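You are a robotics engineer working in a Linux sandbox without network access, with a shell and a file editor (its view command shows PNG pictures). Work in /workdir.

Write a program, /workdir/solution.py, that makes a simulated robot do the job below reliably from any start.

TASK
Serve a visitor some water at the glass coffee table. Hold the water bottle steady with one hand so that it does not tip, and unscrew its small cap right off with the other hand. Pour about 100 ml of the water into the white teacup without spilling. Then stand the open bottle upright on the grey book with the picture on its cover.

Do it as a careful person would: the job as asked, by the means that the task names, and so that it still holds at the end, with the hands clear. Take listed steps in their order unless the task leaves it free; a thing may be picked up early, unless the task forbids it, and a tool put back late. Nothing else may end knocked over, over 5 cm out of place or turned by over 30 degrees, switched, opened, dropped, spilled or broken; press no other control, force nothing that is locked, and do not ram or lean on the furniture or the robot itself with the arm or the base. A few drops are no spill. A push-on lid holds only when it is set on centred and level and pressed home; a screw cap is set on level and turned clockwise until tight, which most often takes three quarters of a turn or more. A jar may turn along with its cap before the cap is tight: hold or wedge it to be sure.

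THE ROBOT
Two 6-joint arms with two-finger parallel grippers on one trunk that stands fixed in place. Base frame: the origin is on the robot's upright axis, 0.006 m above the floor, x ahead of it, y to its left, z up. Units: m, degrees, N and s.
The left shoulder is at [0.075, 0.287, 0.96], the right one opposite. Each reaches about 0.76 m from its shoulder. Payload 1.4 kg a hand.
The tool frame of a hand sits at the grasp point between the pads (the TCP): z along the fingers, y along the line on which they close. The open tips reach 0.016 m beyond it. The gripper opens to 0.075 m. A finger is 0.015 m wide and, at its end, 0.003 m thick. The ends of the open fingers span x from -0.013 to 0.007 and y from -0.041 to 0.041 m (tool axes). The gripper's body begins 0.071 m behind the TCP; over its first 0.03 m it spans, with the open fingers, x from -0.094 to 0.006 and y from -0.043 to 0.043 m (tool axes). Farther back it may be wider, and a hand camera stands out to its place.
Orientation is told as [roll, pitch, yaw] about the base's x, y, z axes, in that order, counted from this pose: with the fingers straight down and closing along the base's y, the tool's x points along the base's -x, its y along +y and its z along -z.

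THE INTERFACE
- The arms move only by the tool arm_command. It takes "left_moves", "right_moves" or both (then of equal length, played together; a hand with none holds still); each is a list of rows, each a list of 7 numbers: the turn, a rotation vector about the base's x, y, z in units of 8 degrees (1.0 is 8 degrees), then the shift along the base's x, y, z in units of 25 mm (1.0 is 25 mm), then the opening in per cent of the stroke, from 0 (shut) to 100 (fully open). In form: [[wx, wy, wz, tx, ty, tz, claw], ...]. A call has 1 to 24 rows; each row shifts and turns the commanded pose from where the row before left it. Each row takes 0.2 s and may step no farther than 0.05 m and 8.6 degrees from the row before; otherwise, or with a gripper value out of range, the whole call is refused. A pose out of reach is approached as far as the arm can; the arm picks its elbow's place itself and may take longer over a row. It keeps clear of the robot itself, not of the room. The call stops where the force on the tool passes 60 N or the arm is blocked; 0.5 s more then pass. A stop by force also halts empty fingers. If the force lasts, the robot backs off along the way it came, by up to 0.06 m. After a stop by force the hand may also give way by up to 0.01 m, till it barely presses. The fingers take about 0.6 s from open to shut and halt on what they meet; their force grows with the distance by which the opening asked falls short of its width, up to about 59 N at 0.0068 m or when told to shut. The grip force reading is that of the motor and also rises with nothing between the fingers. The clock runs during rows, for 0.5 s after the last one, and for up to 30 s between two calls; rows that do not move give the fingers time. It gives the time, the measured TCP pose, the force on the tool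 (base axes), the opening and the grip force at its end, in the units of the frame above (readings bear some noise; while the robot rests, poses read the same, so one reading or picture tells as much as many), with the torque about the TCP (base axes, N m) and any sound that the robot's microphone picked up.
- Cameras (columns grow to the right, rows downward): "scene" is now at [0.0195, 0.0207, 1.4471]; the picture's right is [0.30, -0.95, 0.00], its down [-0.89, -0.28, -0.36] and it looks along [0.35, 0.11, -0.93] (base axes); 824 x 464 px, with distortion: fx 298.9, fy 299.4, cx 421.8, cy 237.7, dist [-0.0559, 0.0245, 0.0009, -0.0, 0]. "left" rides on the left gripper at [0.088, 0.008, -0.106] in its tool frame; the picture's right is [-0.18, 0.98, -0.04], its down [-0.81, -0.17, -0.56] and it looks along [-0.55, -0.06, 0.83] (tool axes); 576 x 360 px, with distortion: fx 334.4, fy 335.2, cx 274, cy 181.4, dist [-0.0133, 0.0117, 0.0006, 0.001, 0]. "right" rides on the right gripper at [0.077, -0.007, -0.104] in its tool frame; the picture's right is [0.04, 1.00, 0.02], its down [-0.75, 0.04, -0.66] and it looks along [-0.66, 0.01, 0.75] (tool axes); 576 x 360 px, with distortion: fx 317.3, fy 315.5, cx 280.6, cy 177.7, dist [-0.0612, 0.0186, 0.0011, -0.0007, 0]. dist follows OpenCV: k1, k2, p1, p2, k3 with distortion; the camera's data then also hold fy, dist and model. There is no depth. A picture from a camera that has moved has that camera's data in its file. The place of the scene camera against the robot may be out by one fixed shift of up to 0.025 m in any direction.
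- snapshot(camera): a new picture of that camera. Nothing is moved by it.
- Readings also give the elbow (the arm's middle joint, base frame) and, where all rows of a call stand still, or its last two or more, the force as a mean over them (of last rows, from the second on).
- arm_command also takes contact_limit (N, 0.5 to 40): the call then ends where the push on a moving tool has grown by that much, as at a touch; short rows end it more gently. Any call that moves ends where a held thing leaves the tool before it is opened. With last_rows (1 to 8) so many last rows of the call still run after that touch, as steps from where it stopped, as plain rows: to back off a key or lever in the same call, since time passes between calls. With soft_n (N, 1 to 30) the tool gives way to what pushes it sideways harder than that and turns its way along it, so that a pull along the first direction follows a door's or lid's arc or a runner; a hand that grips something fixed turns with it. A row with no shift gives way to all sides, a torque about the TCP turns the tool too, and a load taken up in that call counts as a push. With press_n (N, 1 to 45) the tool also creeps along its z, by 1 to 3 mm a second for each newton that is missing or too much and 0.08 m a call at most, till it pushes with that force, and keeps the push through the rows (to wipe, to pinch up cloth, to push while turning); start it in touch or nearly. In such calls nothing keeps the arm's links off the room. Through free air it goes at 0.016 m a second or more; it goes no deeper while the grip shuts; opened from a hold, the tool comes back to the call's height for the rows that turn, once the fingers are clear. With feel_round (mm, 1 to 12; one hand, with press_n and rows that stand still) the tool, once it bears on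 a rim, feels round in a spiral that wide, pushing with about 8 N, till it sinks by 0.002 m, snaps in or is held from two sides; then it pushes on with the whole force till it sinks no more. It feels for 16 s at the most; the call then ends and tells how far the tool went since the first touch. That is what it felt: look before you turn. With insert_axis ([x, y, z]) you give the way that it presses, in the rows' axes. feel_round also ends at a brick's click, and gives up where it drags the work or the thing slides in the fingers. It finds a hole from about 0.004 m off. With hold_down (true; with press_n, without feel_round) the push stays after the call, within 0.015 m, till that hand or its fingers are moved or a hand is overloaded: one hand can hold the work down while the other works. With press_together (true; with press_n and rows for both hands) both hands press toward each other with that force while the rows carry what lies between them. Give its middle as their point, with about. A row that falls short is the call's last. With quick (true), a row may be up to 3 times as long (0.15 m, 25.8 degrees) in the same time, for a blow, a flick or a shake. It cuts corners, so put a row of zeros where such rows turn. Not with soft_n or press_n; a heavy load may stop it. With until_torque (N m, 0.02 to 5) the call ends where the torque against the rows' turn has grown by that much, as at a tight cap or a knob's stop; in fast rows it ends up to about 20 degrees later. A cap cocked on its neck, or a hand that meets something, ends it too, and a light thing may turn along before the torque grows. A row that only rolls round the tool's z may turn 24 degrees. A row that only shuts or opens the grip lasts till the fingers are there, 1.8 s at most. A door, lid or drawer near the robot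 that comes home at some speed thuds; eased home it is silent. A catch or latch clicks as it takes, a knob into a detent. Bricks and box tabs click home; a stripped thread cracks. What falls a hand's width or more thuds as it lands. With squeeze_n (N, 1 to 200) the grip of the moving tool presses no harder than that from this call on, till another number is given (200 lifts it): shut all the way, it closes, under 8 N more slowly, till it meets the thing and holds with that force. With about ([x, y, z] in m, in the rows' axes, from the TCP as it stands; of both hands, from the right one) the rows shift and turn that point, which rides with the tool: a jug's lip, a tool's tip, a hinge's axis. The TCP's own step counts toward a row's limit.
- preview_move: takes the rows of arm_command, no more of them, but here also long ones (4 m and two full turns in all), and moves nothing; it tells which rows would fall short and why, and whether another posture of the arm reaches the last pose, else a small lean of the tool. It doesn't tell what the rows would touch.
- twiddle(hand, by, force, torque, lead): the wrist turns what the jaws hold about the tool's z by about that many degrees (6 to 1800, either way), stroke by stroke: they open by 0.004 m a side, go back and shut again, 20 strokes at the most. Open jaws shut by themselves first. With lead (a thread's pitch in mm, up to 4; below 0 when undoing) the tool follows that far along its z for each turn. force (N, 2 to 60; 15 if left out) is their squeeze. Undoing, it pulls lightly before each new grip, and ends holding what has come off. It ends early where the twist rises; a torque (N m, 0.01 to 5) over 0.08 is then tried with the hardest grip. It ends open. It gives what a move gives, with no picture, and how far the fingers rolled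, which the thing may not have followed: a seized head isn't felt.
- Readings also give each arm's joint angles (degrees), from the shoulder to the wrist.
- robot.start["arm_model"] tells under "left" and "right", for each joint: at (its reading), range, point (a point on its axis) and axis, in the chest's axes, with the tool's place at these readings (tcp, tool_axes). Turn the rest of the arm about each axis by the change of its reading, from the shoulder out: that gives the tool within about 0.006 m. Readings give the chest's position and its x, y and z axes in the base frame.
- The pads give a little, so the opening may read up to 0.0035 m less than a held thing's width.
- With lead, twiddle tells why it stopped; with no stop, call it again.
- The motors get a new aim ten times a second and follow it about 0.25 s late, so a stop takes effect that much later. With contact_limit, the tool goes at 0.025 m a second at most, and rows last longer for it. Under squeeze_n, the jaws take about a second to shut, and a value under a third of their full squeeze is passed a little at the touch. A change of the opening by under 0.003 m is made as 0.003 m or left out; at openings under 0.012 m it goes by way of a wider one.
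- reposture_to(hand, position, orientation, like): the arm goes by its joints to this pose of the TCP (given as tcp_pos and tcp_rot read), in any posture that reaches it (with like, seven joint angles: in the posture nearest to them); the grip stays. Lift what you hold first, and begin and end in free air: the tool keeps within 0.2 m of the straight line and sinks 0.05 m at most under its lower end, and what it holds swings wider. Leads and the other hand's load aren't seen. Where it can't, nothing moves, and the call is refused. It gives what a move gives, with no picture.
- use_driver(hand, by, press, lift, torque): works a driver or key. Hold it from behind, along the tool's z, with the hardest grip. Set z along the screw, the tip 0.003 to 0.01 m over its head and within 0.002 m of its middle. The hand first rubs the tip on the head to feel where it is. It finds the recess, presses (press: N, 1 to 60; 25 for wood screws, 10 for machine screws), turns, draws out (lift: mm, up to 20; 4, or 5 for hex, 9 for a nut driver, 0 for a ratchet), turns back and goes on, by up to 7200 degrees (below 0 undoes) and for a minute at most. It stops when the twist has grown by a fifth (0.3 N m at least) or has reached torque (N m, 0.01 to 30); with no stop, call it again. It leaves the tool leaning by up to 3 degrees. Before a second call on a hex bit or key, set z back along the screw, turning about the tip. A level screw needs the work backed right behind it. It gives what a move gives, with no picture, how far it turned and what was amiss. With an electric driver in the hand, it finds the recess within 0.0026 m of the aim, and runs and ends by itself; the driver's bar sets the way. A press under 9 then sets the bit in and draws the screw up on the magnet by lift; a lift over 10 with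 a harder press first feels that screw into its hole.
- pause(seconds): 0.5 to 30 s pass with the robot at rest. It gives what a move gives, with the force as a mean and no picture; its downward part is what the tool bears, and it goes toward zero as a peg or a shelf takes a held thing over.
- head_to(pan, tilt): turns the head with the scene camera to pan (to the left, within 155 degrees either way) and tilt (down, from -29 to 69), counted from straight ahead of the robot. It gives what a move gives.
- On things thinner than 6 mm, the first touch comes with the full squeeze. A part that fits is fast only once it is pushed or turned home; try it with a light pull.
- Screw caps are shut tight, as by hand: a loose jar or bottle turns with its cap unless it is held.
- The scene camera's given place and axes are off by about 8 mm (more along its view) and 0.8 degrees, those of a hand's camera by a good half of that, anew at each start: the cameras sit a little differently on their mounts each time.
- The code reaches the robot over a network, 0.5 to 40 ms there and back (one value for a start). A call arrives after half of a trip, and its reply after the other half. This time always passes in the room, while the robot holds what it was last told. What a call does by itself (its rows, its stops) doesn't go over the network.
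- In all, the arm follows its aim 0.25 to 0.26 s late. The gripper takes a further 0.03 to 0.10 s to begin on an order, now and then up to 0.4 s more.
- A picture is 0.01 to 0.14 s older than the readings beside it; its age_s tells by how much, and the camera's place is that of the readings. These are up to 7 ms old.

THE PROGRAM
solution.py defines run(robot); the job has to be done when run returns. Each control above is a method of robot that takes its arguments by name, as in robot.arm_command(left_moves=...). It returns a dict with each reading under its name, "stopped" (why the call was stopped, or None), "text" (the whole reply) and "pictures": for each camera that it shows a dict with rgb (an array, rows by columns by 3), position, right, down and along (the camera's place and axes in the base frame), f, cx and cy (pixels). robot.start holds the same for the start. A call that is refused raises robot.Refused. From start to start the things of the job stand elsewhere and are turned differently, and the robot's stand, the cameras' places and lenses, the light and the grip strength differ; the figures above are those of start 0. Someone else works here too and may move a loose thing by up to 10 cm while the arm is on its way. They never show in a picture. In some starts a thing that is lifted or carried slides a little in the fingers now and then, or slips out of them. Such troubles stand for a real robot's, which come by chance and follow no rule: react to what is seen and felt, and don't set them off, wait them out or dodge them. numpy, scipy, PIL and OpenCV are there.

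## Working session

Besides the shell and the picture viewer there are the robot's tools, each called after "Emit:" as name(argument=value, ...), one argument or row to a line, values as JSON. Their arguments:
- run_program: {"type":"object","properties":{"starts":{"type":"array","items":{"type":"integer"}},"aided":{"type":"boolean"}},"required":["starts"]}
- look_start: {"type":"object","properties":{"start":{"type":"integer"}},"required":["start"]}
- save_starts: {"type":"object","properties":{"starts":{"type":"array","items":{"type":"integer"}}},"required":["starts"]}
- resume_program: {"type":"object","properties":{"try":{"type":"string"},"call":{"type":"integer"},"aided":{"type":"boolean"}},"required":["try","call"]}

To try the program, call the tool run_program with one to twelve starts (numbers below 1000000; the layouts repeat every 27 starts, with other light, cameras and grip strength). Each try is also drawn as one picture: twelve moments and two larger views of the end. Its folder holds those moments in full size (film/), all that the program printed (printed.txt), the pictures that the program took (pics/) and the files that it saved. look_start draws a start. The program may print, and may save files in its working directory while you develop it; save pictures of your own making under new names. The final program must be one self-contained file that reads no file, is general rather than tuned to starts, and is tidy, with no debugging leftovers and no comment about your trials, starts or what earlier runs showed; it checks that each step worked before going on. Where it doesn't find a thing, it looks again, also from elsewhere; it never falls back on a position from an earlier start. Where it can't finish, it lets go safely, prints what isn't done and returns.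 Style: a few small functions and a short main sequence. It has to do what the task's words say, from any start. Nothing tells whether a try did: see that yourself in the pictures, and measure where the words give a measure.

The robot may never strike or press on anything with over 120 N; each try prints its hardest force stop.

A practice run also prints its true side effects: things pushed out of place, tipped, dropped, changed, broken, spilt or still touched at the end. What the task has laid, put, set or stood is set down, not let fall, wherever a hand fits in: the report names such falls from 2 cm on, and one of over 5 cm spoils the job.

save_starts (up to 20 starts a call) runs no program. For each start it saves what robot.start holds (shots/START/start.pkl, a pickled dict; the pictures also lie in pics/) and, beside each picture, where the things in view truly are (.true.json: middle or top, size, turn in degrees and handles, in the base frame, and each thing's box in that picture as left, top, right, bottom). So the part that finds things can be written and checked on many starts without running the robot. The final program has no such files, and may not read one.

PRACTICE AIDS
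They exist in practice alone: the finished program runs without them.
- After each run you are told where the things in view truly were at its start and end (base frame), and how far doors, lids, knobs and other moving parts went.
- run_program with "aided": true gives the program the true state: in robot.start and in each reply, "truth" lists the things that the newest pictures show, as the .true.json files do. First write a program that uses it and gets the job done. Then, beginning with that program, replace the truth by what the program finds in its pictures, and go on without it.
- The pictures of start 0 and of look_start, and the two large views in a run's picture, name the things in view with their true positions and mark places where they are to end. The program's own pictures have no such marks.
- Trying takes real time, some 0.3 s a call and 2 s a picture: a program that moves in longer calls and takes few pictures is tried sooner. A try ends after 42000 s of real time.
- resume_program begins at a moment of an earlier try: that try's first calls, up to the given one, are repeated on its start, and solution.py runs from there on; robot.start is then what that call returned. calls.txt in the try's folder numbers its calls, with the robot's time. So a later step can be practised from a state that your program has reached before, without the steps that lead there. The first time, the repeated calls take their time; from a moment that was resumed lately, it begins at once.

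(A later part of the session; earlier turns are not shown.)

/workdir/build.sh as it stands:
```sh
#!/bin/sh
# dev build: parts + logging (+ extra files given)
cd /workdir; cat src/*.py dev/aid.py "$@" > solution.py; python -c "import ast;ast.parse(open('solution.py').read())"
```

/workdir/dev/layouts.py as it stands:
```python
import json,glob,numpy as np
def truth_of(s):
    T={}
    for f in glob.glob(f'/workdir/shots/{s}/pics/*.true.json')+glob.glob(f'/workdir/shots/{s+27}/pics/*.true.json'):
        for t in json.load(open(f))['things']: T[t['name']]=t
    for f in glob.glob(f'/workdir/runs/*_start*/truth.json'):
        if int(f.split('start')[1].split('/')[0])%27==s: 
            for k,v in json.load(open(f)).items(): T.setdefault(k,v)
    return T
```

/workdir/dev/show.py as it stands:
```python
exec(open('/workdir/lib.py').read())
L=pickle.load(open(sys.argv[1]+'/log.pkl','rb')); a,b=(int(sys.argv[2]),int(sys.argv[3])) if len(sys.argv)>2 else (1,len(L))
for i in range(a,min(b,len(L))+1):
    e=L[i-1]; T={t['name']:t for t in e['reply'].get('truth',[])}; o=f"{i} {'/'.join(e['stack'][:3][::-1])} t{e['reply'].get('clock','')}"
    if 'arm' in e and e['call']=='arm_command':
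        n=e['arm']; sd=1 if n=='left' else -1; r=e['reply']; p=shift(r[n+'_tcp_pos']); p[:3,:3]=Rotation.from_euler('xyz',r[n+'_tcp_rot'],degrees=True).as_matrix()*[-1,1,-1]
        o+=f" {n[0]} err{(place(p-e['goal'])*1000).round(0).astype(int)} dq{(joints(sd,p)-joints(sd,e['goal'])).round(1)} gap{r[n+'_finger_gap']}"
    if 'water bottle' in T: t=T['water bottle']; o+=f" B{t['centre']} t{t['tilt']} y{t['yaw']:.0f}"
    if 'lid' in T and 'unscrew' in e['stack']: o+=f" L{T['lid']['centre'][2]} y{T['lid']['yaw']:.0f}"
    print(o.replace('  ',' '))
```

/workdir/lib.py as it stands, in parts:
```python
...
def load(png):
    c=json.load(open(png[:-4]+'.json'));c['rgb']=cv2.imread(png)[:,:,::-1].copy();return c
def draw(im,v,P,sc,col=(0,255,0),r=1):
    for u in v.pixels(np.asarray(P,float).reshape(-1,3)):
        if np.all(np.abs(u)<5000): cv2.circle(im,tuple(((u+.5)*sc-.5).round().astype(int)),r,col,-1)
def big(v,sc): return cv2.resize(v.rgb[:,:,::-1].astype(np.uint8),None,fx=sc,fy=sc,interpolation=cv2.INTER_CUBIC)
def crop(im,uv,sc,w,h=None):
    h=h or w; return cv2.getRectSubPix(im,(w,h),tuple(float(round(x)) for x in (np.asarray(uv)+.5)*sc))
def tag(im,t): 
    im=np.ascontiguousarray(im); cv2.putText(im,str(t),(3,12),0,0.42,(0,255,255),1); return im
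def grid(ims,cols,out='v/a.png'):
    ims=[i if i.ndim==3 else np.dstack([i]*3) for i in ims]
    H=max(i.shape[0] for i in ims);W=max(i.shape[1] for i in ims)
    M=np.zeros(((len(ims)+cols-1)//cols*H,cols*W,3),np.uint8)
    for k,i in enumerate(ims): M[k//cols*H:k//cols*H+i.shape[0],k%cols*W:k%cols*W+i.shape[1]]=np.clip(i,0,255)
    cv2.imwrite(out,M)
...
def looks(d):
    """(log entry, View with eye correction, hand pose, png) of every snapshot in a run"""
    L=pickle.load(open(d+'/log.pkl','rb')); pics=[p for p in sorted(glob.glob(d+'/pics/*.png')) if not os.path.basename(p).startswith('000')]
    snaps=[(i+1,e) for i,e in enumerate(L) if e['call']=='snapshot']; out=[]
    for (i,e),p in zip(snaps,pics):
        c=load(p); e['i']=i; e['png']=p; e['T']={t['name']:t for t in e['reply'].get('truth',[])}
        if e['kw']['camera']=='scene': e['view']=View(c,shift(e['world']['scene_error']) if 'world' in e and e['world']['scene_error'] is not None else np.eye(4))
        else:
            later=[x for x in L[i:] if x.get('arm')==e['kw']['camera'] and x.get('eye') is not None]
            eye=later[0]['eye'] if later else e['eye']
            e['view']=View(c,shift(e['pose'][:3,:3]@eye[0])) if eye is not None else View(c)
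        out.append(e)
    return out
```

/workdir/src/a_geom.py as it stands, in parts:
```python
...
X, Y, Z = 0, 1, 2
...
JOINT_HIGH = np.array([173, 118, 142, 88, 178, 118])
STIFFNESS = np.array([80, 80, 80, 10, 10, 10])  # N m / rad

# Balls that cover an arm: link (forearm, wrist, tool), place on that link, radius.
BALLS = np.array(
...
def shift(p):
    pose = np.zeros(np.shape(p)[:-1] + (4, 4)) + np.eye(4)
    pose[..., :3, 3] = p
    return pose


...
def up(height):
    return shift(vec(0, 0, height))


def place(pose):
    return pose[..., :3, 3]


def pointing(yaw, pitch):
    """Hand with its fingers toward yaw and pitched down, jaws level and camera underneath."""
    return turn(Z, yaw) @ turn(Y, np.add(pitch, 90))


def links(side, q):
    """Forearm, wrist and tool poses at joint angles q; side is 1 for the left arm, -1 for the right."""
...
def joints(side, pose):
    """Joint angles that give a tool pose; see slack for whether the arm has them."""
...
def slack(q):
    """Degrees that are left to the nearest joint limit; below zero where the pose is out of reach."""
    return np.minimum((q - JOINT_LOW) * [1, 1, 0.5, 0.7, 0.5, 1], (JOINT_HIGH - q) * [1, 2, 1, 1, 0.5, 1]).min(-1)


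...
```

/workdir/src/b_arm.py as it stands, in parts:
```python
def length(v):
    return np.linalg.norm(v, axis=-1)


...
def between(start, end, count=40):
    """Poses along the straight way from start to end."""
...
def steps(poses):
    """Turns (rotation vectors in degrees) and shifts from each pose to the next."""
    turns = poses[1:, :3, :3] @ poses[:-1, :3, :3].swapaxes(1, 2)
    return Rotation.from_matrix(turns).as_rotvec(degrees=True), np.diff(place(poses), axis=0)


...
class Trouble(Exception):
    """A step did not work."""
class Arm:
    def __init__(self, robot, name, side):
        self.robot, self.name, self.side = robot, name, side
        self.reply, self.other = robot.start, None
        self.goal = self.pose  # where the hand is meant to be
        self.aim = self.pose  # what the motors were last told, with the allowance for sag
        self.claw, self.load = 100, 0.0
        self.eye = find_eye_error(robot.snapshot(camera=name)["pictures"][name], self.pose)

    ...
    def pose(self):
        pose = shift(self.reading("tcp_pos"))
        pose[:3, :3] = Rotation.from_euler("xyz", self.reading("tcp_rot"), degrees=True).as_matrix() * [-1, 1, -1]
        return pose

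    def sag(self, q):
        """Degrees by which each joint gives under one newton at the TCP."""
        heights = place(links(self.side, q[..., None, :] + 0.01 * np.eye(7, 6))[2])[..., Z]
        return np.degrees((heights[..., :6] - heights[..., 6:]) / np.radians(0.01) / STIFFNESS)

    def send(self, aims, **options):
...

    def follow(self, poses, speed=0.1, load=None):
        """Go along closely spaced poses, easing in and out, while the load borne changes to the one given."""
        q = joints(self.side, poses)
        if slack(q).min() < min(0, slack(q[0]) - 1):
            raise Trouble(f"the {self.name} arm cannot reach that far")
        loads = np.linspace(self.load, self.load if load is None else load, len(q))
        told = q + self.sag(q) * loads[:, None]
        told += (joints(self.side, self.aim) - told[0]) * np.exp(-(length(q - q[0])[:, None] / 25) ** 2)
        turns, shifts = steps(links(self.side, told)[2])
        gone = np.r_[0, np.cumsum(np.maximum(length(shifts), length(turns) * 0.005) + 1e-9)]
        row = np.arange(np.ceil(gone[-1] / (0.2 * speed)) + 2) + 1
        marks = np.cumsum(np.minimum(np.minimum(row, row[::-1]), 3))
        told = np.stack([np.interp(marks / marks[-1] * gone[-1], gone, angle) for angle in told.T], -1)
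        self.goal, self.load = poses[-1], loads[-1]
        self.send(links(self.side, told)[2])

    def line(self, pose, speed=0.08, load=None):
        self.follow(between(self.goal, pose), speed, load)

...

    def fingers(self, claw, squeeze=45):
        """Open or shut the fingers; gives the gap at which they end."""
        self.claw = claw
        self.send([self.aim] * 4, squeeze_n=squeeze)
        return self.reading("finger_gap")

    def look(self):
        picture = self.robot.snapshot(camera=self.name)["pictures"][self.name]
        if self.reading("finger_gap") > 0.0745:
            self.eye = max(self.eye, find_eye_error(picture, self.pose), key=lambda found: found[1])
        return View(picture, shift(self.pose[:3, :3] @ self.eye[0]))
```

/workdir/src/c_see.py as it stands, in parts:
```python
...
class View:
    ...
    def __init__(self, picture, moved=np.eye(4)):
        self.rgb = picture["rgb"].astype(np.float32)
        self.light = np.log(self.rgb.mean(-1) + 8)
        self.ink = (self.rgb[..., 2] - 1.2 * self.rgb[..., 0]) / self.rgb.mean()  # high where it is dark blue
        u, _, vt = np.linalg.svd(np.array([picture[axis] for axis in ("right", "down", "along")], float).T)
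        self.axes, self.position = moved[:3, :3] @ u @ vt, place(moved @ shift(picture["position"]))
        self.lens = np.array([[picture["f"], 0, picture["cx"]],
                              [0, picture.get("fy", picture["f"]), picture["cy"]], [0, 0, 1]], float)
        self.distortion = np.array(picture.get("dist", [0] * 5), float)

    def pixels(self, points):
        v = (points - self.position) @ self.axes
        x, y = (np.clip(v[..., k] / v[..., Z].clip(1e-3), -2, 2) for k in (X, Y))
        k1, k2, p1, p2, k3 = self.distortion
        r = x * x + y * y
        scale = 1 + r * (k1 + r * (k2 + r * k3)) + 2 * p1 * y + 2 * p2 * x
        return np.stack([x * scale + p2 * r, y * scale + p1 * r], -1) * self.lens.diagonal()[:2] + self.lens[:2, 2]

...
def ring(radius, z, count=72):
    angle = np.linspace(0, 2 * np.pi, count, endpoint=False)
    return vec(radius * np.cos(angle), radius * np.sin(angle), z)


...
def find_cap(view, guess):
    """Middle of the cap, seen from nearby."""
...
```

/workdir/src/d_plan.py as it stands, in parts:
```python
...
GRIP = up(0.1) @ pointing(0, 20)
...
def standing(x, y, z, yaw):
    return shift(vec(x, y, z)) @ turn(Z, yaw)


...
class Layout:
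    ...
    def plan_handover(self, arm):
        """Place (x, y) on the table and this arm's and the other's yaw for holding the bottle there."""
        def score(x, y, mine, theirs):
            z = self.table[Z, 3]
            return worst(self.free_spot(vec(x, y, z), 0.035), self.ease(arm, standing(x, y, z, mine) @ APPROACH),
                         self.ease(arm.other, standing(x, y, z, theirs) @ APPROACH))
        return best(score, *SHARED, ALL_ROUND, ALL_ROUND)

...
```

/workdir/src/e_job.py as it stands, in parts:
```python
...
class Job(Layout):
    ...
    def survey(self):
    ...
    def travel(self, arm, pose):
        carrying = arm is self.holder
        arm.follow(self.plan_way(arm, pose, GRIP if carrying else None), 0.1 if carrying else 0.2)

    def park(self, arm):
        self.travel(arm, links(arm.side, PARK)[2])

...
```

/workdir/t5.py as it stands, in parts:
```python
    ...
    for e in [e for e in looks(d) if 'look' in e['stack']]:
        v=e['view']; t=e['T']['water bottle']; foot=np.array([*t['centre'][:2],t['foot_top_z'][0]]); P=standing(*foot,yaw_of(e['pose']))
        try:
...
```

View /workdir/v/a.png

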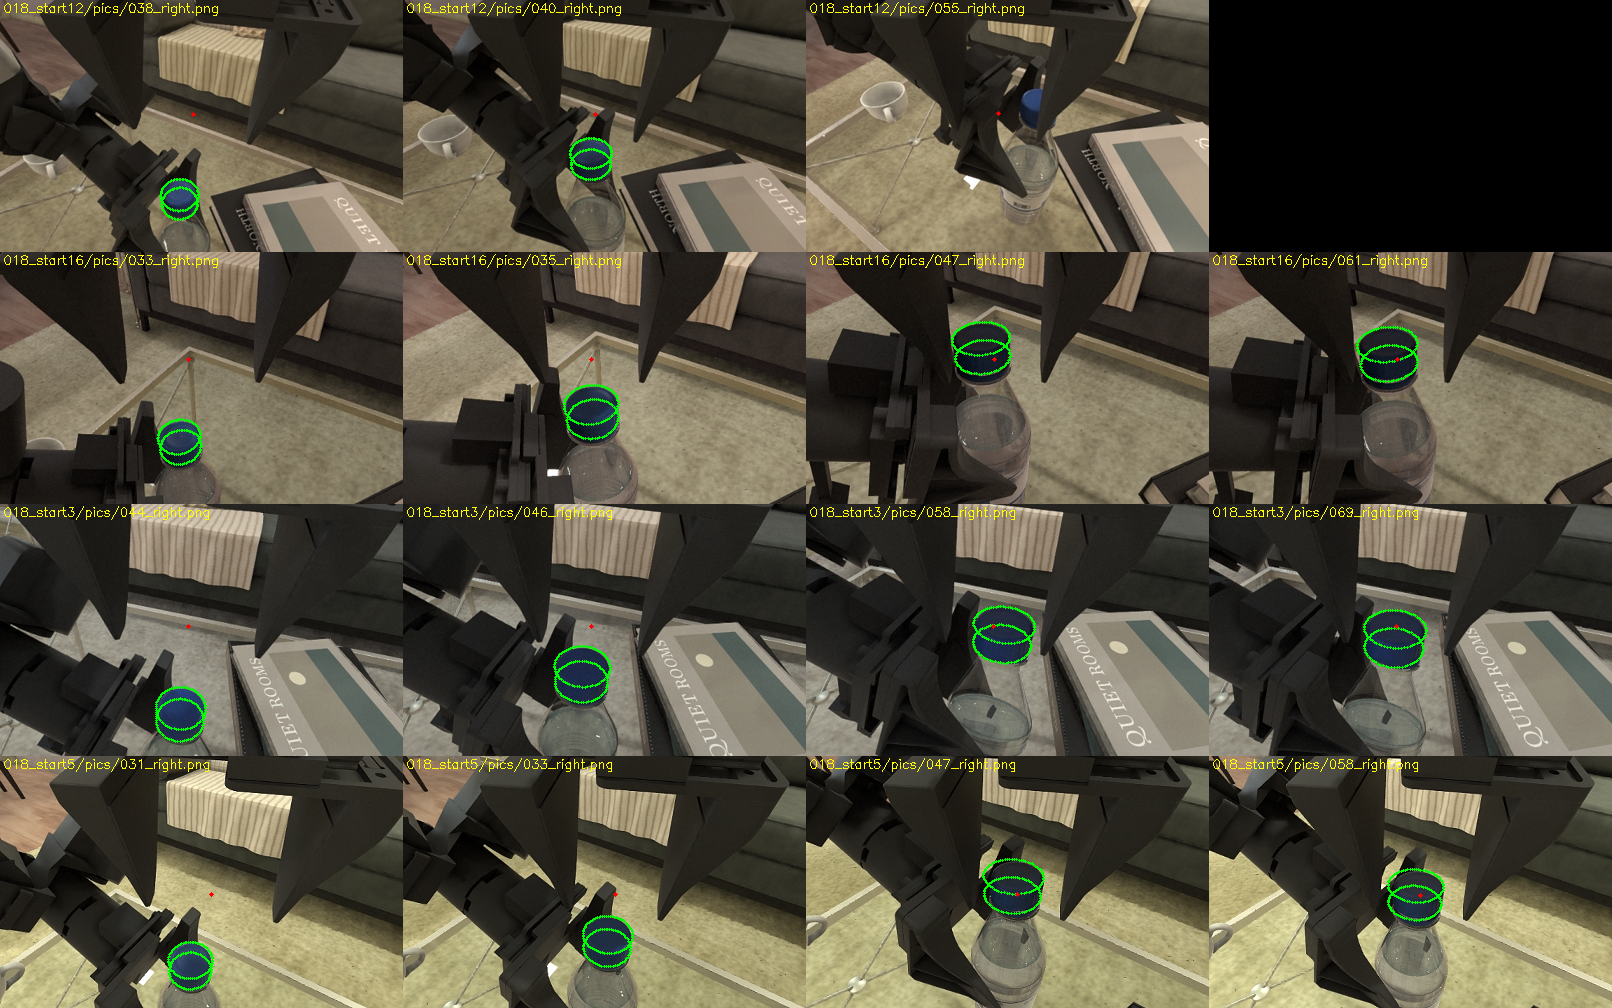

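```bash
cd /workdir && cat > dev/slip.py <<'EOF'
exec(open('/workdir/lib.py').read())
for d in sys.argv[1:]:
    L=pickle.load(open(d+'/log.pkl','rb')); h=None; o=[]
    for i,e in enumerate(L):
        r=e['reply']
        if 'fingers' in e['stack'] and 'take' in e['stack']: h=e['arm']
        if 'let_go' in e['stack']: h=None
        T={t['name']:t for t in r.get('truth',[])}
        if h and h+'_tcp_pos' in r and 'water bottle' in T and e.get('arm')==h and 'settle' not in e['stack']:
            p=shift(r[h+'_tcp_pos']); p[:3,:3]=Rotation.from_euler('xyz',r[h+'_tcp_rot'],degrees=True).as_matrix()*[-1,1,-1]
            f=p@np.linalg.inv(GRIP); t=T['water bottle']
            o.append(f"{i+1}:{np.degrees(np.arccos(f[2,2])):.0f}/{t['tilt']}{(place(np.linalg.inv(f@up(.1065))@shift(t['centre']))*1e3).round().astype(int).tolist()}".replace(' ',''))
    print(d,' '.join(o))
EOF
python dev/slip.py runs/018_start5 runs/018_start3; python - <<'EOF'
import numpy as np
z=np.arange(0.002,0.21,0.002); r=np.interp(z,[0,0.01,0.06,0.115,0.135,0.15,0.188,0.213],[0.024,0.031,0.031,0.03,0.031,0.026,0.011,0.011])
g=np.arange(-0.031,0.032,0.002); X,Y,Z=np.meshgrid(g,g,z,indexing='ij'); m=np.hypot(X,Y)<r; x,zz=X[m],Z[m]; print('total',m.sum()*8e-3)
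for V in (240,340,430):
    n=int(V/8e-3); o=[]
    for t in (10,20,36,50,60,70,75,80,85,90):
        a=np.radians(t); k=np.argsort(zz*np.cos(a)-x*np.sin(a))[:n]
        lev=(zz*np.cos(a)-x*np.sin(a))[k].max()
        if lev>0.213*np.cos(a)-0.011*np.sin(a)+0.003: break
        o.append(f"{t}:{(zz[k].mean()+x[k].mean()/np.tan(a))*1e3:.0f}")
    print(V,'balance height',*o)
EOF
```

```text
runs/018_start5 20:1/1[4,-1,1] 66:1/1[5,-2,1] 67:1/3[2,-4,-29] 68:32/31[-3,-2,-29] 69:35/36[-3,1,-33] 73:49/28[4,3,-34] 76:59/38[5,3,-32] 79:67/45[5,3,-32] 82:72/51[5,3,-32] 85:76/55[5,3,-32] 88:78/57[5,3,-32] 91:80/58[5,2,-32] 94:81/60[6,3,-32] 97:82/60[6,3,-32] 100:83/61[6,3,-31] 103:36/16[5,2,-35] 107:19/21[10,-2,-31] 108:1/27[10,-2,-30] 110:5/33[11,-2,-29] 111:5/33[12,-3,-28]
runs/018_start3 21:0/0[-1,-1,6] 24:0/0[-2,-1,5] 25:1/2[-2,0,4] 26:7/10[4,-2,0] 27:0/3[4,-1,-1] 32:1/3[4,0,-2] 33:1/3[5,0,-1] 75:1/3[5,0,0] 76:1/4[5,-1,-1] 77:36/39[4,-4,0] 78:36/39[6,-4,1] 82:49/52[4,-3,1] 85:59/62[2,-3,2] 88:67/70[2,-3,3] 91:73/76[2,-3,3] 94:77/79[1,-2,3] 97:79/82[2,-3,3] 100:81/84[1,-3,4] 103:83/85[0,-2,3] 106:84/86[0,-2,3] 109:85/88[0,-3,3] 112:35/39[5,-4,1] 117:23/23[3,-3,2] 118:3/2[1,-2,3] 123:2/1[0,-3,3] 124:0/2[2,-2,4]
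total 477.344
240 balance height 10:46 20:46 36:47 50:48 60:50 70:56 75:61 80:67 85:75
340 balance height 10:62 20:62 36:63 50:63 60:64 70:67 75:69 80:73
430 balance height 10:76 20:76 36:77 50:77 60:77 70:78
```

```bash
cd /workdir && cat > t6.py <<'EOF'
exec(open('lib.py').read())
def note(*a): pass
ims=[]
for d in sys.argv[1:]:
    row=[]
    for e in [e for e in looks(d) if 'unscrew' in e['stack']][1:5]:
        v=e['view']; v2=big(v,2); im=(255*(v2/255.)**0.6).astype(np.uint8)
        try:
            c=find_cap(v,e['loc']['cap']); draw(im,v,c+ring(0.0155,0.0065,24),2); draw(im,v,c+ring(0.0157,-0.0065,24),2); print(e['png'],place(np.linalg.inv(e['pose'])@shift(c)),e['eye'])
        except Trouble: pass
        g=e['gap']/2
        draw(im,v,place(e['pose']@shift([[x,y,z] for y in (g,-g) for x,z in [(0,0),(0.003,0.016),(0.007,0),(-0.007,0)]])),2,(0,0,255),2)
        row.append(tag(crop(im,v.pixels(place(e['pose']@up(0.018))),2,400,340)[::-1,::-1],e['png'][5:]))
    ims+=row+[row[0]*0]*(4-len(row))
grid(ims,4)
EOF
python - <<'EOF'
s=open('lib.py').read()
s=s.replace("            later=[x","            e['gap']=([x['reply'][e['kw']['camera']+'_finger_gap'] for x in L[:i] if 'left_finger_gap' in x['reply']] or [0.075])[-1]\n            later=[x")
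open('lib.py','w').write(s)
EOF
python t6.py runs/018_start16 runs/018_start5; python dev/show.py runs/018_start16 29 66 | cut -c1-150 | grep -v "look\|settle"
```

```text
runs/018_start16/pics/035_right.png [0.0124 0.0019 0.0345] (array([ 0.0026,  0.0029, -0.0042]), np.float32(0.8419806))
runs/018_start16/pics/047_right.png [-0.0136  0.008   0.0051] (array([ 0.0026,  0.0029, -0.0042]), np.float32(0.8419806))
runs/018_start16/pics/061_right.png [-0.0069  0.0055  0.0029] (array([ 0.0026,  0.0029, -0.0042]), np.float32(0.8419806))
runs/018_start16/pics/075_right.png [-0.0103  0.0058  0.0051] (array([ 0.0026,  0.0029, -0.0042]), np.float32(0.8419806))
runs/018_start5/pics/033_right.png [0.0105 0.0024 0.0367] (array([-0.0016,  0.0038,  0.0017]), np.float32(0.8595837))
runs/018_start5/pics/047_right.png [-0.0022  0.0032 -0.0057] (array([-0.0016,  0.0038,  0.0017]), np.float32(0.8595837))
runs/018_start5/pics/058_right.png [-0.0045  0.0034  0.0045] (array([-0.0016,  0.0038,  0.0017]), np.float32(0.8595837))
30 line/follow/send t56.5 r err[ 0 -2 5] dq[-0.2 -1.  1.  0. -0.2 -0.2] gap0.0531 B[0.488, -0.051, 0.51] t0 y112 L0.614 y112
32 unscrew/fingers/send t59.2 r err[2 0 0] dq[-0.1 0. -0. -0.3 0. -0.2] gap0.0302 B[0.488, -0.051, 0.51] t0 y112 L0.614 y112
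33 unscrew/follow/send t63.5 r err[-4 -1 2] dq[ 0.1 -0.8 1.3 -0. -0.1 0.6] gap0.0302 B[0.49, -0.05, 0.51] t1 y113 L0.615 y-148
34 line/follow/send t64.8 r err[ -6 -1 -19] dq[ 0.2 2.6 -0.7 -1.1 -0.1 0.1] gap0.0302 B[0.489, -0.05, 0.51] t1 y113 L0.615 y-148
35 line/follow/send t66.1 r err[-5 -2 2] dq[ 0.1 -0.9 1.7 0. -0.  0.1] gap0.0302 B[0.489, -0.05, 0.51] t1 y113 L0.615 y-148
36 unscrew/fingers/send t68.5 r err[-6 -1 2] dq[ 0.2 -0.8 1.4 0.3 -0.1 0.1] gap0.0522 B[0.488, -0.051, 0.51] t0 y113 L0.615 y-148
37 unscrew/follow/send t72.2 r err[ -5 -13 -7] dq[-0.6 0.6 0.7 0.7 0.9 -1.2] gap0.0519 B[0.489, -0.051, 0.51] t0 y113 L0.615 y-148
39 line/follow/send t73.6 r err[ 0 -4 1] dq[-0.3 -0.3 0.5 0.1 0.3 -0.5] gap0.0522 B[0.488, -0.051, 0.51] t0 y113 L0.615 y-148
43 unscrew/fingers/send t77.6 r err[2 1 1] dq[ 0. -0.1 0. -0.4 0.3 0.1] gap0.0293 B[0.488, -0.051, 0.51] t0 y113 L0.615 y-147
44 unscrew/follow/send t82.0 r err[-8 0 3] dq[ 0.2 -0.4 0.3 1.7 -0.6 0.4] gap0.0293 B[0.49, -0.049, 0.511] t1 y114 L0.616 y-47
45 line/follow/send t83.3 r err[ -9 -2 -18] dq[ 0.1 2.1 0.1 -0.7 -0.6 -0.1] gap0.0293 B[0.49, -0.05, 0.51] t1 y114 L0.616 y-46
46 line/follow/send t84.6 r err[-8 -1 3] dq[ 0.2 -0.7 0.8 1.5 -0.7 -0.1] gap0.0293 B[0.49, -0.05, 0.511] t1 y114 L0.616 y-46
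47 unscrew/fingers/send t86.5 r err[-9 0 4] dq[ 0.2 -0.7 0.5 2.1 -0.8 -0.2] gap0.0522 B[0.489, -0.05, 0.51] t1 y113 L0.616 y-46
48 unscrew/follow/send t90.2 r err[ -4 -11 -7] dq[-0.5 0.6 0.5 0.6 0.7 -0.9] gap0.0521 B[0.489, -0.05, 0.51] t1 y113 L0.616 y-46
50 line/follow/send t91.4 r err[-3 -9 -6] dq[-0.3 0.6 0.4 0.2 0.8 -0.8] gap0.0522 B[0.489, -0.05, 0.51] t1 y113 L0.616 y-46
54 unscrew/fingers/send t95.8 r err[6 7 5] dq[ 0.3 -0.3 -0.6 -0.7 -0.  0.5] gap0.0258 B[0.489, -0.05, 0.51] t1 y113 L0.616 y-35
55 unscrew/follow/send t100.1 r err[-11  2  6] dq[ 0.4 -1.2 1.1 1.7 -1.3 0.8] gap0.0258 B[0.489, -0.05, 0.51] t0 y114 L0.617 y65
56 line/follow/send t101.5 r err[-11  1 -10] dq[ 0.4 0.8 0.9 -0.4 -1.1 0.2] gap0.0258 B[0.489, -0.05, 0.51] t0 y113 L0.622 y66
57 line/follow/send t102.9 r err[-10  2  6] dq[ 0.4 -1.6 2.1 0.7 -1.4 0.3] gap0.0255 B[0.489, -0.05, 0.51] t1 y115 L0.617 y66
58 unscrew/fingers/send t105.2 r err[-12  4  6] dq[ 0.5 -1.7 2.3 0.9 -1.7 0.2] gap0.0525 B[0.489, -0.05, 0.51] t1 y115 L0.617 y66
59 unscrew/follow/send t108.9 r err[ -5 -10 -8] dq[-0.4 0.5 1.1 -0.1 0.6 -0.8] gap0.0524 B[0.489, -0.05, 0.51] t1 y115 L0.617 y66
61 line/follow/send t110.1 r err[-1 -6 -2] dq[-0.3 -0.2 1. -0.3 0.4 -0.7] gap0.0525 B[0.489, -0.05, 0.51] t1 y115 L0.617 y66
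65 unscrew/fingers/send t114.2 r err[0 0 1] dq[ 0. -0.1 -0.1 0.3 0.1 0. ] gap0.0305 B[0.489, -0.05, 0.51] t0 y115 L0.617 y66
66 unscrew/follow/send t118.1 r err[-13  7  2] dq[ 0.6 -2.2 4.3 -4.4 -3. 15.2] gap0.0 B[0.491, -0.049, 0.511] t3 y123 L0.617 y51
```

View /workdir/v/a.png

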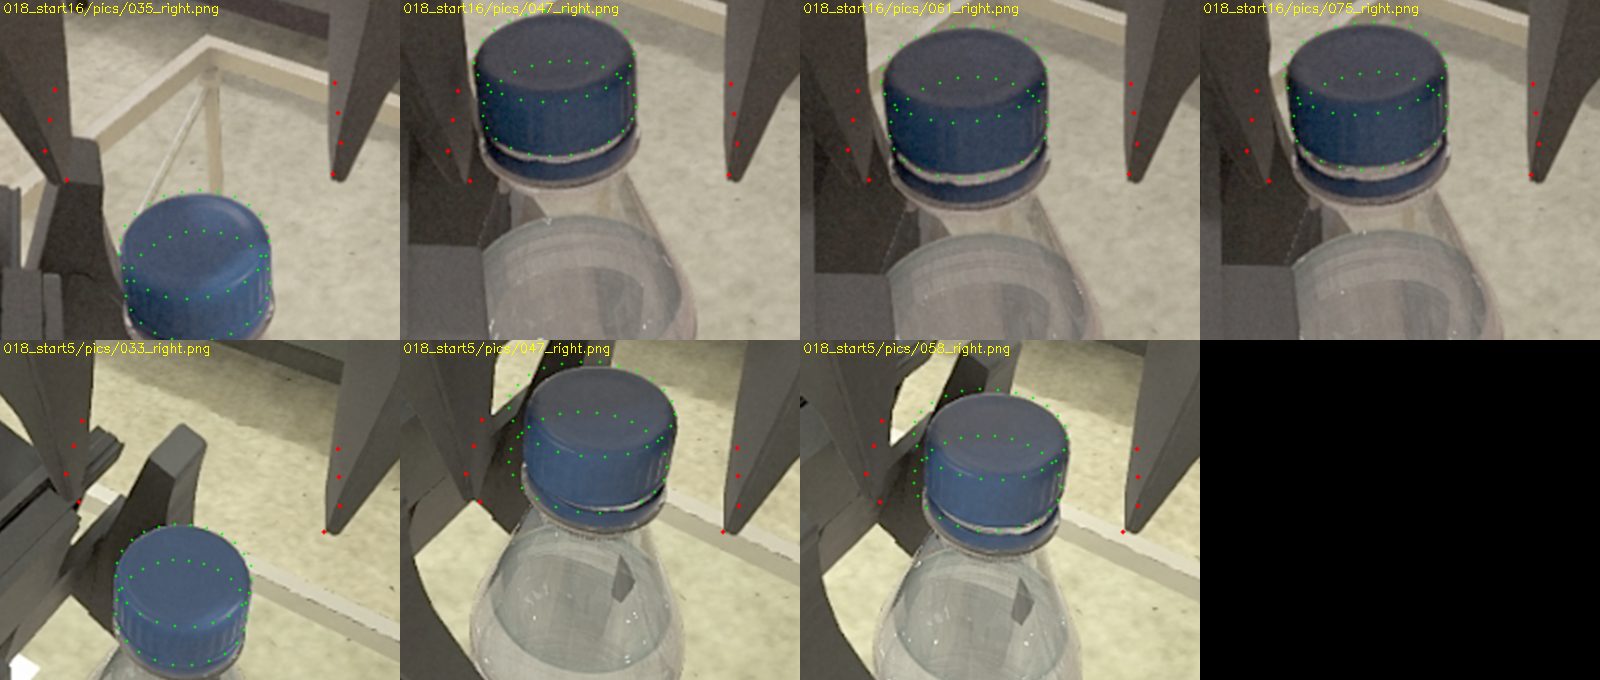

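```bash
cd /workdir && cat >> lib.py <<'EOF'
def read_pose(r,n):
    p=shift(r[n+'_tcp_pos']); p[:3,:3]=Rotation.from_euler('xyz',r[n+'_tcp_rot'],degrees=True).as_matrix()*[-1,1,-1]; return p
EOF
cat > t7.py <<'EOF'
exec(open('lib.py').read())
W,H=260,230; ims=[]
for d in sorted(glob.glob(sys.argv[1]))[:4]:
    L=pickle.load(open(d+'/log.pkl','rb')); row=[np.full((H,W,3),255,np.uint8) for _ in range(6)]
    for r in row: cv2.line(r,(W//2,0),(W//2,H),(200,200,200)); cv2.line(r,(0,H//2),(W,H//2),(200,200,200)); cv2.rectangle(r,(W//2-60,0),(W//2+60,H-1),(220,220,220))
    for e in L:
        if e['call']!='arm_command': continue
        n=e['arm']; sd=1 if n=='left' else -1
        if e['reply'][n+'_finger_gap']<0.074 and not(0.05<e['reply'][n+'_finger_gap']<0.0535): continue
        aim=e['aim'].copy()
        for r in e['kw'][n+'_moves']:
            aim[:3,:3]=Rotation.from_rotvec(np.array(r[:3])*8,degrees=True).as_matrix()@aim[:3,:3]; aim[:3,3]+=np.array(r[3:6])*0.025
        q0,q1,a1=joints(sd,e['pose']),joints(sd,read_pose(e['reply'],n)),joints(sd,aim)
        for j in range(6):
            m=q1[j]-q0[j]; m=np.sign(m)*(min(abs(m),1)+np.log10(max(abs(m),1))*0.4)
            col=[(255,0,0),(0,0,255)][sd<0]
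            cv2.circle(row[j],(int(W/2+60*(a1[j]-q1[j])),int(H/2-60*m)),3,col,-1 if 'settle' in e['stack'] else 1)
    ims+=row
grid(ims,6)
EOF
python t7.py 'runs/018_*'
```

```text
(no output)
```

View /workdir/v/a.png

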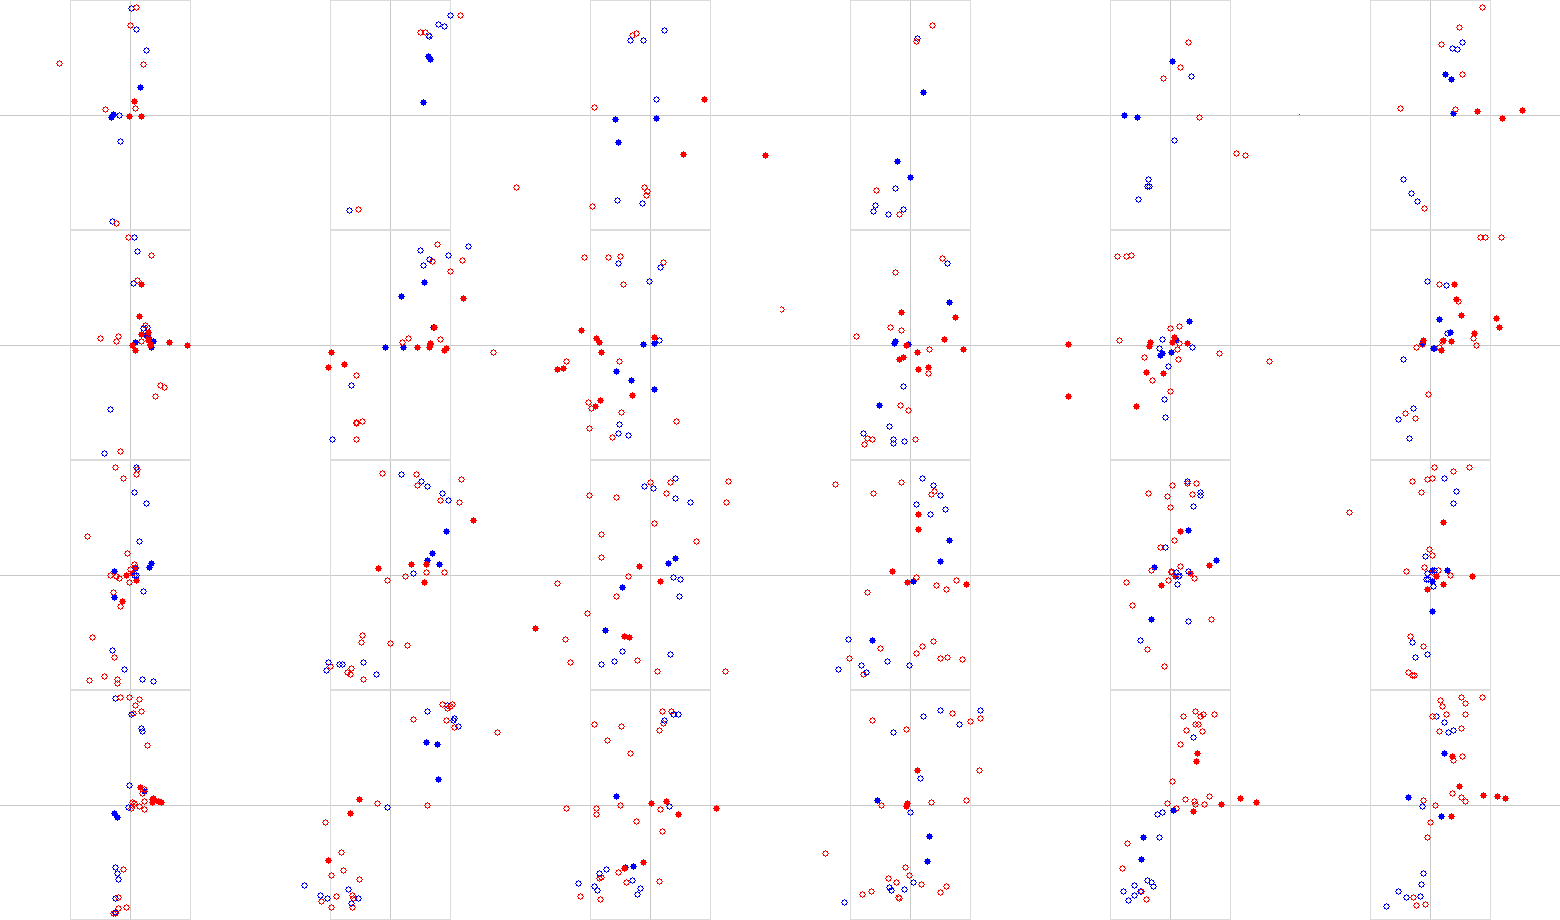

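```bash
cd /workdir && python - <<'EOF'
s=open('src/b_arm.py').read()
a=s.index("    def follow("); b=s.index("    def fingers(")
s=s[:a]+'''    def aim_for(self, q, step):
        """What the motors have to be told for the joints to make this step and come to rest at q."""
        self.drag = (self.drag + 4 * step).clip(-FRICTION, FRICTION)
        return links(self.side, q + self.sag(q) * self.load + self.drag + self.trim)[2]

    def follow(self, poses, speed=0.1):
        """Go along closely spaced poses, easing in and out."""
        q = joints(self.side, poses)
        if slack(q).min() < min(0, slack(q[0]) - 1):
            raise Trouble(f"the {self.name} arm cannot reach that far")
        turns, shifts = steps(poses)
        gone = np.r_[0, np.cumsum(np.maximum(length(shifts), length(turns) * 0.005) + 1e-9)]
        row = np.arange(np.ceil(gone[-1] / (0.2 * speed)) + 2) + 1
        marks = np.r_[0, np.cumsum(np.minimum(np.minimum(row, row[::-1]), 3))]
        q = np.stack([np.interp(marks / marks[-1] * gone[-1], gone, angle) for angle in q.T], -1)
        self.goal, aims = poses[-1], []
        for angles, step in zip(q[1:], np.diff(q, axis=0)):
            self.trim = self.trim * np.exp(-length(step) / 60)
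            aims.append(self.aim_for(angles, step))
        self.send(aims)

    def line(self, pose, speed=0.08):
        self.follow(between(self.goal, pose), speed)

    def settle(self):
        """Take out what friction and sag have left between the hand and its goal."""
        q = joints(self.side, self.goal)
        for _ in range(4):
            error = (q - joints(self.side, self.pose)).clip(-1.5, 1.5)
            if length(place(self.goal - self.pose)) < 0.002 and abs(error).max() < 1:
                break
            self.trim = self.trim + 0.8 * error
            self.send([self.aim_for(q, error)])

    def lower(self, depth):
        """Go down until what the hand carries stands on something, and leave its weight there."""
        start, lags = self.goal, []
        for drop in np.arange(0.004, depth, 0.004):
            self.line(up(-drop) @ start)
            lags.append(self.pose[Z, 3] + drop)
            if len(lags) > 4 and lags[-1] - lags[-4] > 0.008:
                self.goal, self.load, self.drag, self.trim = self.pose, 0, 0, 0
                return self.send([self.goal])
        raise Trouble("there is nothing under the hand")

'''+s[b:]
s=s.replace("""        self.claw, self.load = 100, 0.0
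""","""        self.claw = 100
        self.load = 0  # newtons that the hand bears
        self.drag = self.trim = 0  # degrees by which the joints are led: for their friction, and for what else is left
""").replace("# what the motors were last told, with the allowance for sag","# what the motors were last told")
s=s.replace("q[..., None, :] + 0.01 * np.eye(7, 6))[2])[..., Z]","q + 0.01 * np.eye(7, 6))[2])[:, Z]").replace("(heights[..., :6] - heights[..., 6:])","(heights[:6] - heights[6])")
s=s.replace("squeeze=45","squeeze=22")
open('src/b_arm.py','w').write(s)
s=open('src/a_geom.py').read()
s=s.replace("# N m / rad\n","# N m / rad\nFRICTION = np.array([0.12, 0.6, 0.35, 0.2, 0.2, 0.25])  # degrees by which the joints trail\n")
open('src/a_geom.py','w').write(s)
exec(open('lib.py').read())
for n in ('left','right'):
    P=[]
    for f in glob.glob('shots/*/start.pkl'):
        st=pickle.load(open(f,'rb')); c=st['pictures'][n]; I=np.linalg.inv(read_pose(st,n)); a=I[:3,:3]@c['along']; r=I[:3,:3]@c['right']
        P.append([*place(I@shift(c['position'])),np.degrees(np.arctan2(-a[0],a[2])),np.degrees(np.arcsin(r[0]))])
    print(n,np.min(P,0),np.mean(P,0),np.max(P,0))
EOF
cat > dev/x_low.py <<'EOF'

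def _run(robot):
    job = Job(robot)
    job.survey()
    T = {t['name']: t for t in robot.snapshot(camera='scene')['truth']}
    z = T['water bottle']['foot_top_z'][0]
    arm = job.arms[0]
    x, y, yaw, other = job.plan_handover(arm)[0]
    print(x, y, yaw, other)
    for arm, yaw in zip(job.arms, (yaw, other)):
        job.travel(arm, standing(x, y, z + 0.13, yaw) @ pointing(0, 22))
        arm.line(standing(x, y, z + 0.095, yaw) @ pointing(0, 22))
        arm.lower(0.07)
        print(arm.name, "touch at", arm.pose[2, 3] - z, "pitch", np.degrees(np.arcsin(-arm.pose[2, 2])), "cam", arm.look().position[2] - z)
        arm.line(up(0.05) @ arm.goal)
        job.park(arm)
EOF
./build.sh dev/x_low.py
```

```text
left [  0.0763   0.0029  -0.1077  33.5488 -11.2746] [ 0.0816  0.0088 -0.1044 37.8522 -5.6377] [ 0.0878  0.0156 -0.1013 42.6379 -0.0688]
right [ 0.0757 -0.0145 -0.1072 32.5887 -1.1494] [ 0.081  -0.0082 -0.1041 37.6931  5.2456] [ 0.0876 -0.0013 -0.1011 42.3794 11.4606]
```

Emit:
run_program(
  starts=[12,3,30],
  aided=true,
)

```text
start 12: the program crashed; ended at 43 s after 24 calls; force stops 0; side effects: coffee table is still touched; picture: runs/019_start12/film.png
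truly, at the start (base frame, m): water bottle middle [0.551, 0.058, 0.522], turned -132.0 degrees; teacup middle [0.531, 0.326, 0.447], turned -125.0 degrees; grey design book middle [0.565, -0.228, 0.467], turned -145.0 degrees; lid middle [0.551, 0.058, 0.626], turned -132.0 degrees; grey design book cover middle [0.566, -0.229, 0.477], turned to -0.0 degrees (shut 0.0, open 175.0)
truly, at the end (base frame, m): water bottle middle [0.541, 0.038, 0.522], turned -122.0 degrees; teacup middle [0.531, 0.326, 0.447], turned -125.0 degrees; grey design book middle [0.565, -0.228, 0.467], turned -145.0 degrees; glass coffee table middle [0.572, -0.014, 0.214], turned -94.0 degrees; lid middle [0.541, 0.038, 0.626], turned -122.0 degrees; black photo book cover middle [0.572, -0.21, 0.453], turned to -0.0 degrees (shut 0.0, open 175.0); black photo book middle [0.573, -0.211, 0.435], turned 44.0 degrees; grey design book cover middle [0.566, -0.229, 0.477], turned to -0.0 degrees (shut 0.0, open 175.0)
truly, parts that move: grey design book cover turns from 0 (shut) to 175 (open) degrees: -0 at the start, -0 to -0 on the way, -0 at the end; black photo book cover turns from 0 (shut) to 175 (open) degrees: -0 at the start, -0 to -0 on the way, -0 at the end
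0.4908176917783807 0.06741595764145843 -73.90671523703742 59.90933064548724
Traceback (most recent call last):
  File "solution.py", line 868, in run
    try: _run(_Proxy(robot))
         ~~~~^^^^^^^^^^^^^^^
  File "solution.py", line 882, in _run
    arm.lower(0.07)
    ~~~~~~~~~^^^^^^
  File "solution.py", line 208, in lower
    self.line(up(-drop) @ start)
    ~~~~~~~~~^^^^^^^^^^^^^^^^^^^
  File "solution.py", line 192, in line
    self.follow(between(self.goal, pose), speed)
    ~~~~~~~~~~~^^^^^^^^^^^^^^^^^^^^^^^^^^^^^^^^^
  File "solution.py", line 179, in follow
    raise Trouble(f"the {self.name} arm cannot reach that far")
<run_path>.Trouble: the left arm cannot reach that far

start 3: the program crashed; ended at 73 s after 42 calls; force stops 0; side effects: none; picture: runs/019_start3/film.png
truly, at the start (base frame, m): water bottle middle [0.595, 0.195, 0.524], turned -115.0 degrees; teacup middle [0.483, 0.408, 0.449], turned 130.0 degrees; grey design book middle [0.612, -0.087, 0.468], turned 30.0 degrees; lid middle [0.595, 0.195, 0.628], turned -115.0 degrees
truly, at the end (base frame, m): water bottle middle [0.595, 0.195, 0.524], turned -115.0 degrees; teacup middle [0.483, 0.408, 0.449], turned 130.0 degrees; grey design book middle [0.612, -0.087, 0.468], turned 30.0 degrees; glass coffee table middle [0.56, 0.067, 0.216], turned -84.0 degrees; lid middle [0.595, 0.195, 0.628], turned -115.0 degrees; grey design book cover middle [0.611, -0.086, 0.478], turned to -0.0 degrees (shut 0.0, open 175.0); black photo book middle [0.608, -0.091, 0.437], turned -161.0 degrees; black photo book cover middle [0.608, -0.093, 0.455], turned to -0.0 degrees (shut 0.0, open 175.0)
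truly, parts that move: grey design book cover turns from 0 (shut) to 175 (open) degrees: -0 at the start, -0 to -0 on the way, -0 at the end; black photo book cover turns from 0 (shut) to 175 (open) degrees: -0 at the start, -0 to -0 on the way, -0 at the end
0.43690137199035656 0.1287493787909133 -76.58466111951348 58.545938194267485
left touch at 0.042700000000000016 pitch 22.995624508120976 cam 0.002575056469550807
Traceback (most recent call last):
  File "solution.py", line 868, in run
    try: _run(_Proxy(robot))
         ~~~~^^^^^^^^^^^^^^^
  File "solution.py", line 882, in _run
    arm.lower(0.07)
    ~~~~~~~~~^^^^^^
  File "solution.py", line 208, in lower
    self.line(up(-drop) @ start)
    ~~~~~~~~~^^^^^^^^^^^^^^^^^^^
  File "solution.py", line 192, in line
    self.follow(between(self.goal, pose), speed)
    ~~~~~~~~~~~^^^^^^^^^^^^^^^^^^^^^^^^^^^^^^^^^
  File "solution.py", line 179, in follow
    raise Trouble(f"the {self.name} arm cannot reach that far")
<run_path>.Trouble: the right arm cannot reach that far

start 30: the program crashed; ended at 77 s after 44 calls; force stops 0; side effects: none; picture: runs/019_start30/film.png
truly, at the start (base frame, m): water bottle middle [0.595, 0.195, 0.524], turned -115.0 degrees; teacup middle [0.483, 0.408, 0.449], turned 130.0 degrees; grey design book middle [0.612, -0.088, 0.468], turned 30.0 degrees; lid middle [0.595, 0.195, 0.628], turned -115.0 degrees; grey design book cover middle [0.611, -0.086, 0.478], turned to -0.0 degrees (shut 0.0, open 175.0); black photo book cover middle [0.608, -0.093, 0.455], turned to -0.0 degrees (shut 0.0, open 175.0); black photo book middle [0.608, -0.091, 0.437], turned -161.0 degrees
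truly, at the end (base frame, m): water bottle middle [0.595, 0.195, 0.524], turned -115.0 degrees; teacup middle [0.483, 0.408, 0.449], turned 130.0 degrees; grey design book middle [0.612, -0.088, 0.468], turned 30.0 degrees; glass coffee table middle [0.56, 0.067, 0.216], turned -84.0 degrees; lid middle [0.595, 0.195, 0.628], turned -115.0 degrees; grey design book cover middle [0.611, -0.086, 0.478], turned to -0.0 degrees (shut 0.0, open 175.0); black photo book middle [0.608, -0.091, 0.437], turned -161.0 degrees; black photo book cover middle [0.608, -0.093, 0.455], turned to -0.0 degrees (shut 0.0, open 175.0)
truly, parts that move: grey design book cover turns from 0 (shut) to 175 (open) degrees: -0 at the start, -0 to -0 on the way, -0 at the end; black photo book cover turns from 0 (shut) to 175 (open) degrees: -0 at the start, -0 to -0 on the way, -0 at the end
0.44525868664308754 0.11725987419617138 -76.40461823812107 53.150673424412965
left touch at 0.0403 pitch 23.892342481365873 cam 0.009048639950083814
Traceback (most recent call last):
  File "solution.py", line 868, in run
    try: _run(_Proxy(robot))
         ~~~~^^^^^^^^^^^^^^^
  File "solution.py", line 882, in _run
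    arm.lower(0.07)
    ~~~~~~~~~^^^^^^
  File "solution.py", line 208, in lower
    self.line(up(-drop) @ start)
    ~~~~~~~~~^^^^^^^^^^^^^^^^^^^
  File "solution.py", line 192, in line
    self.follow(between(self.goal, pose), speed)
    ~~~~~~~~~~~^^^^^^^^^^^^^^^^^^^^^^^^^^^^^^^^^
  File "solution.py", line 179, in follow
    raise Trouble(f"the {self.name} arm cannot reach that far")
<run_path>.Trouble: the right arm cannot reach that far
```

```bash
cd /workdir && python - <<'EOF'
exec(open('lib.py').read())
for d in sorted(glob.glob('runs/019_*')):
    L=pickle.load(open(d+'/log.pkl','rb')); z=[t for t in L[0]['reply']['truth'] if t['name']=='water bottle'][0]['foot_top_z'][0]
    for n in ('left','right'):
        print(d,n,' '.join(f"{(e['goal'][2,3]-z)*1e3:.0f}:{(e['reply'][n+'_tcp_pos'][2]-e['goal'][2,3])*1e3:+.1f}/{np.degrees(np.arcsin(-read_pose(e['reply'],n)[2,2])):.1f}" for e in L if 'lower' in e['stack'] and e['arm']==n))
EOF
```

```text
runs/019_start12 left 91:-0.3/22.4 87:-0.7/22.3 83:-0.4/22.4 79:-0.2/22.3 75:-0.3/22.4 71:+0.0/22.3 67:+0.3/22.3 63:+0.0/22.3 59:-0.1/22.3 55:-0.1/22.4 51:+0.1/22.3 47:+2.0/22.8 43:+4.1/23.1 39:+7.0/23.4
runs/019_start12 right 
runs/019_start3 left 91:-0.9/22.0 87:-0.9/22.1 83:+0.1/22.0 79:+0.4/22.0 75:-1.2/21.9 71:-0.7/21.9 67:-0.6/21.9 63:+0.3/21.9 59:+0.5/21.9 55:+0.2/21.9 51:+1.0/21.9 47:-1.0/22.0 43:+1.8/22.2 39:+4.5/22.5 35:+7.3/22.8 42:+0.4/23.0
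runs/019_start3 right 91:+2.4/21.6 87:+1.7/21.6 83:+2.1/21.6 79:+2.1/21.6 75:+1.5/21.6 71:+1.7/21.6 67:+2.4/21.7 63:+3.4/21.6
runs/019_start30 left 91:+0.5/22.1 87:-0.2/22.1 83:+0.0/22.1 79:+0.5/22.1 75:-0.1/22.1 71:-0.5/22.1 67:+0.0/22.1 63:+0.3/22.1 59:+0.2/22.1 55:+0.5/22.1 51:+0.5/22.1 47:+0.1/22.2 43:+1.9/22.2 39:+4.7/22.5 35:+7.5/22.8 31:+9.9/23.3 27:+12.7/23.6 40:+0.6/23.9
runs/019_start30 right 91:+1.7/21.3 87:+2.2/21.3 83:+3.1/21.3 79:+1.5/21.4 75:+1.9/21.4 71:+2.4/21.3 67:+2.6/21.4 63:+2.2/21.4
```

```bash
cd /workdir && cat t4.py
```

```text
exec(open('lib.py').read())
class A: pass
L,R=A(),A(); L.side,R.side,L.other,R.other,L.name,R.name=1,-1,R,L,'L','R'
N='elb f1 f2 f3 J4 J5m J6a J6b cam stalk bl bl bu bu fm fm tip tip'.split()
D=pickle.load(open('dev/layouts.pkl','rb'))
def why(w,a,P):
    q=joints(a.side,P); c=balls(a.side,q); gp=w.room(c)-BALLS[:,4]; i=slack(q).argmin(); k=np.unravel_index(gp.argmin(),gp.shape)
    return f"slack {slack(q).round(0)} q {q[i].round(0)} gap {gp.min()*1000:.0f} pose{k[0]} {N[k[1]]} {c[k].round(2)}"
for s,a in ((2,R),(0,R),(1,L),(21,L),(15,R),(15,L)):
    w=Layout(); w.__dict__.update(D[s]); print(s,a.name,w.bottle)
    Ys=np.arange(-180,180,10); e=w.ease(a,standing(*w.bottle,Ys[:,None])@APPROACH)
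    for i in sorted(np.argsort(-e)[:6]): print('  ',Ys[i],e[i].round(2),why(w,a,standing(*w.bottle,Ys[i])@APPROACH))
```

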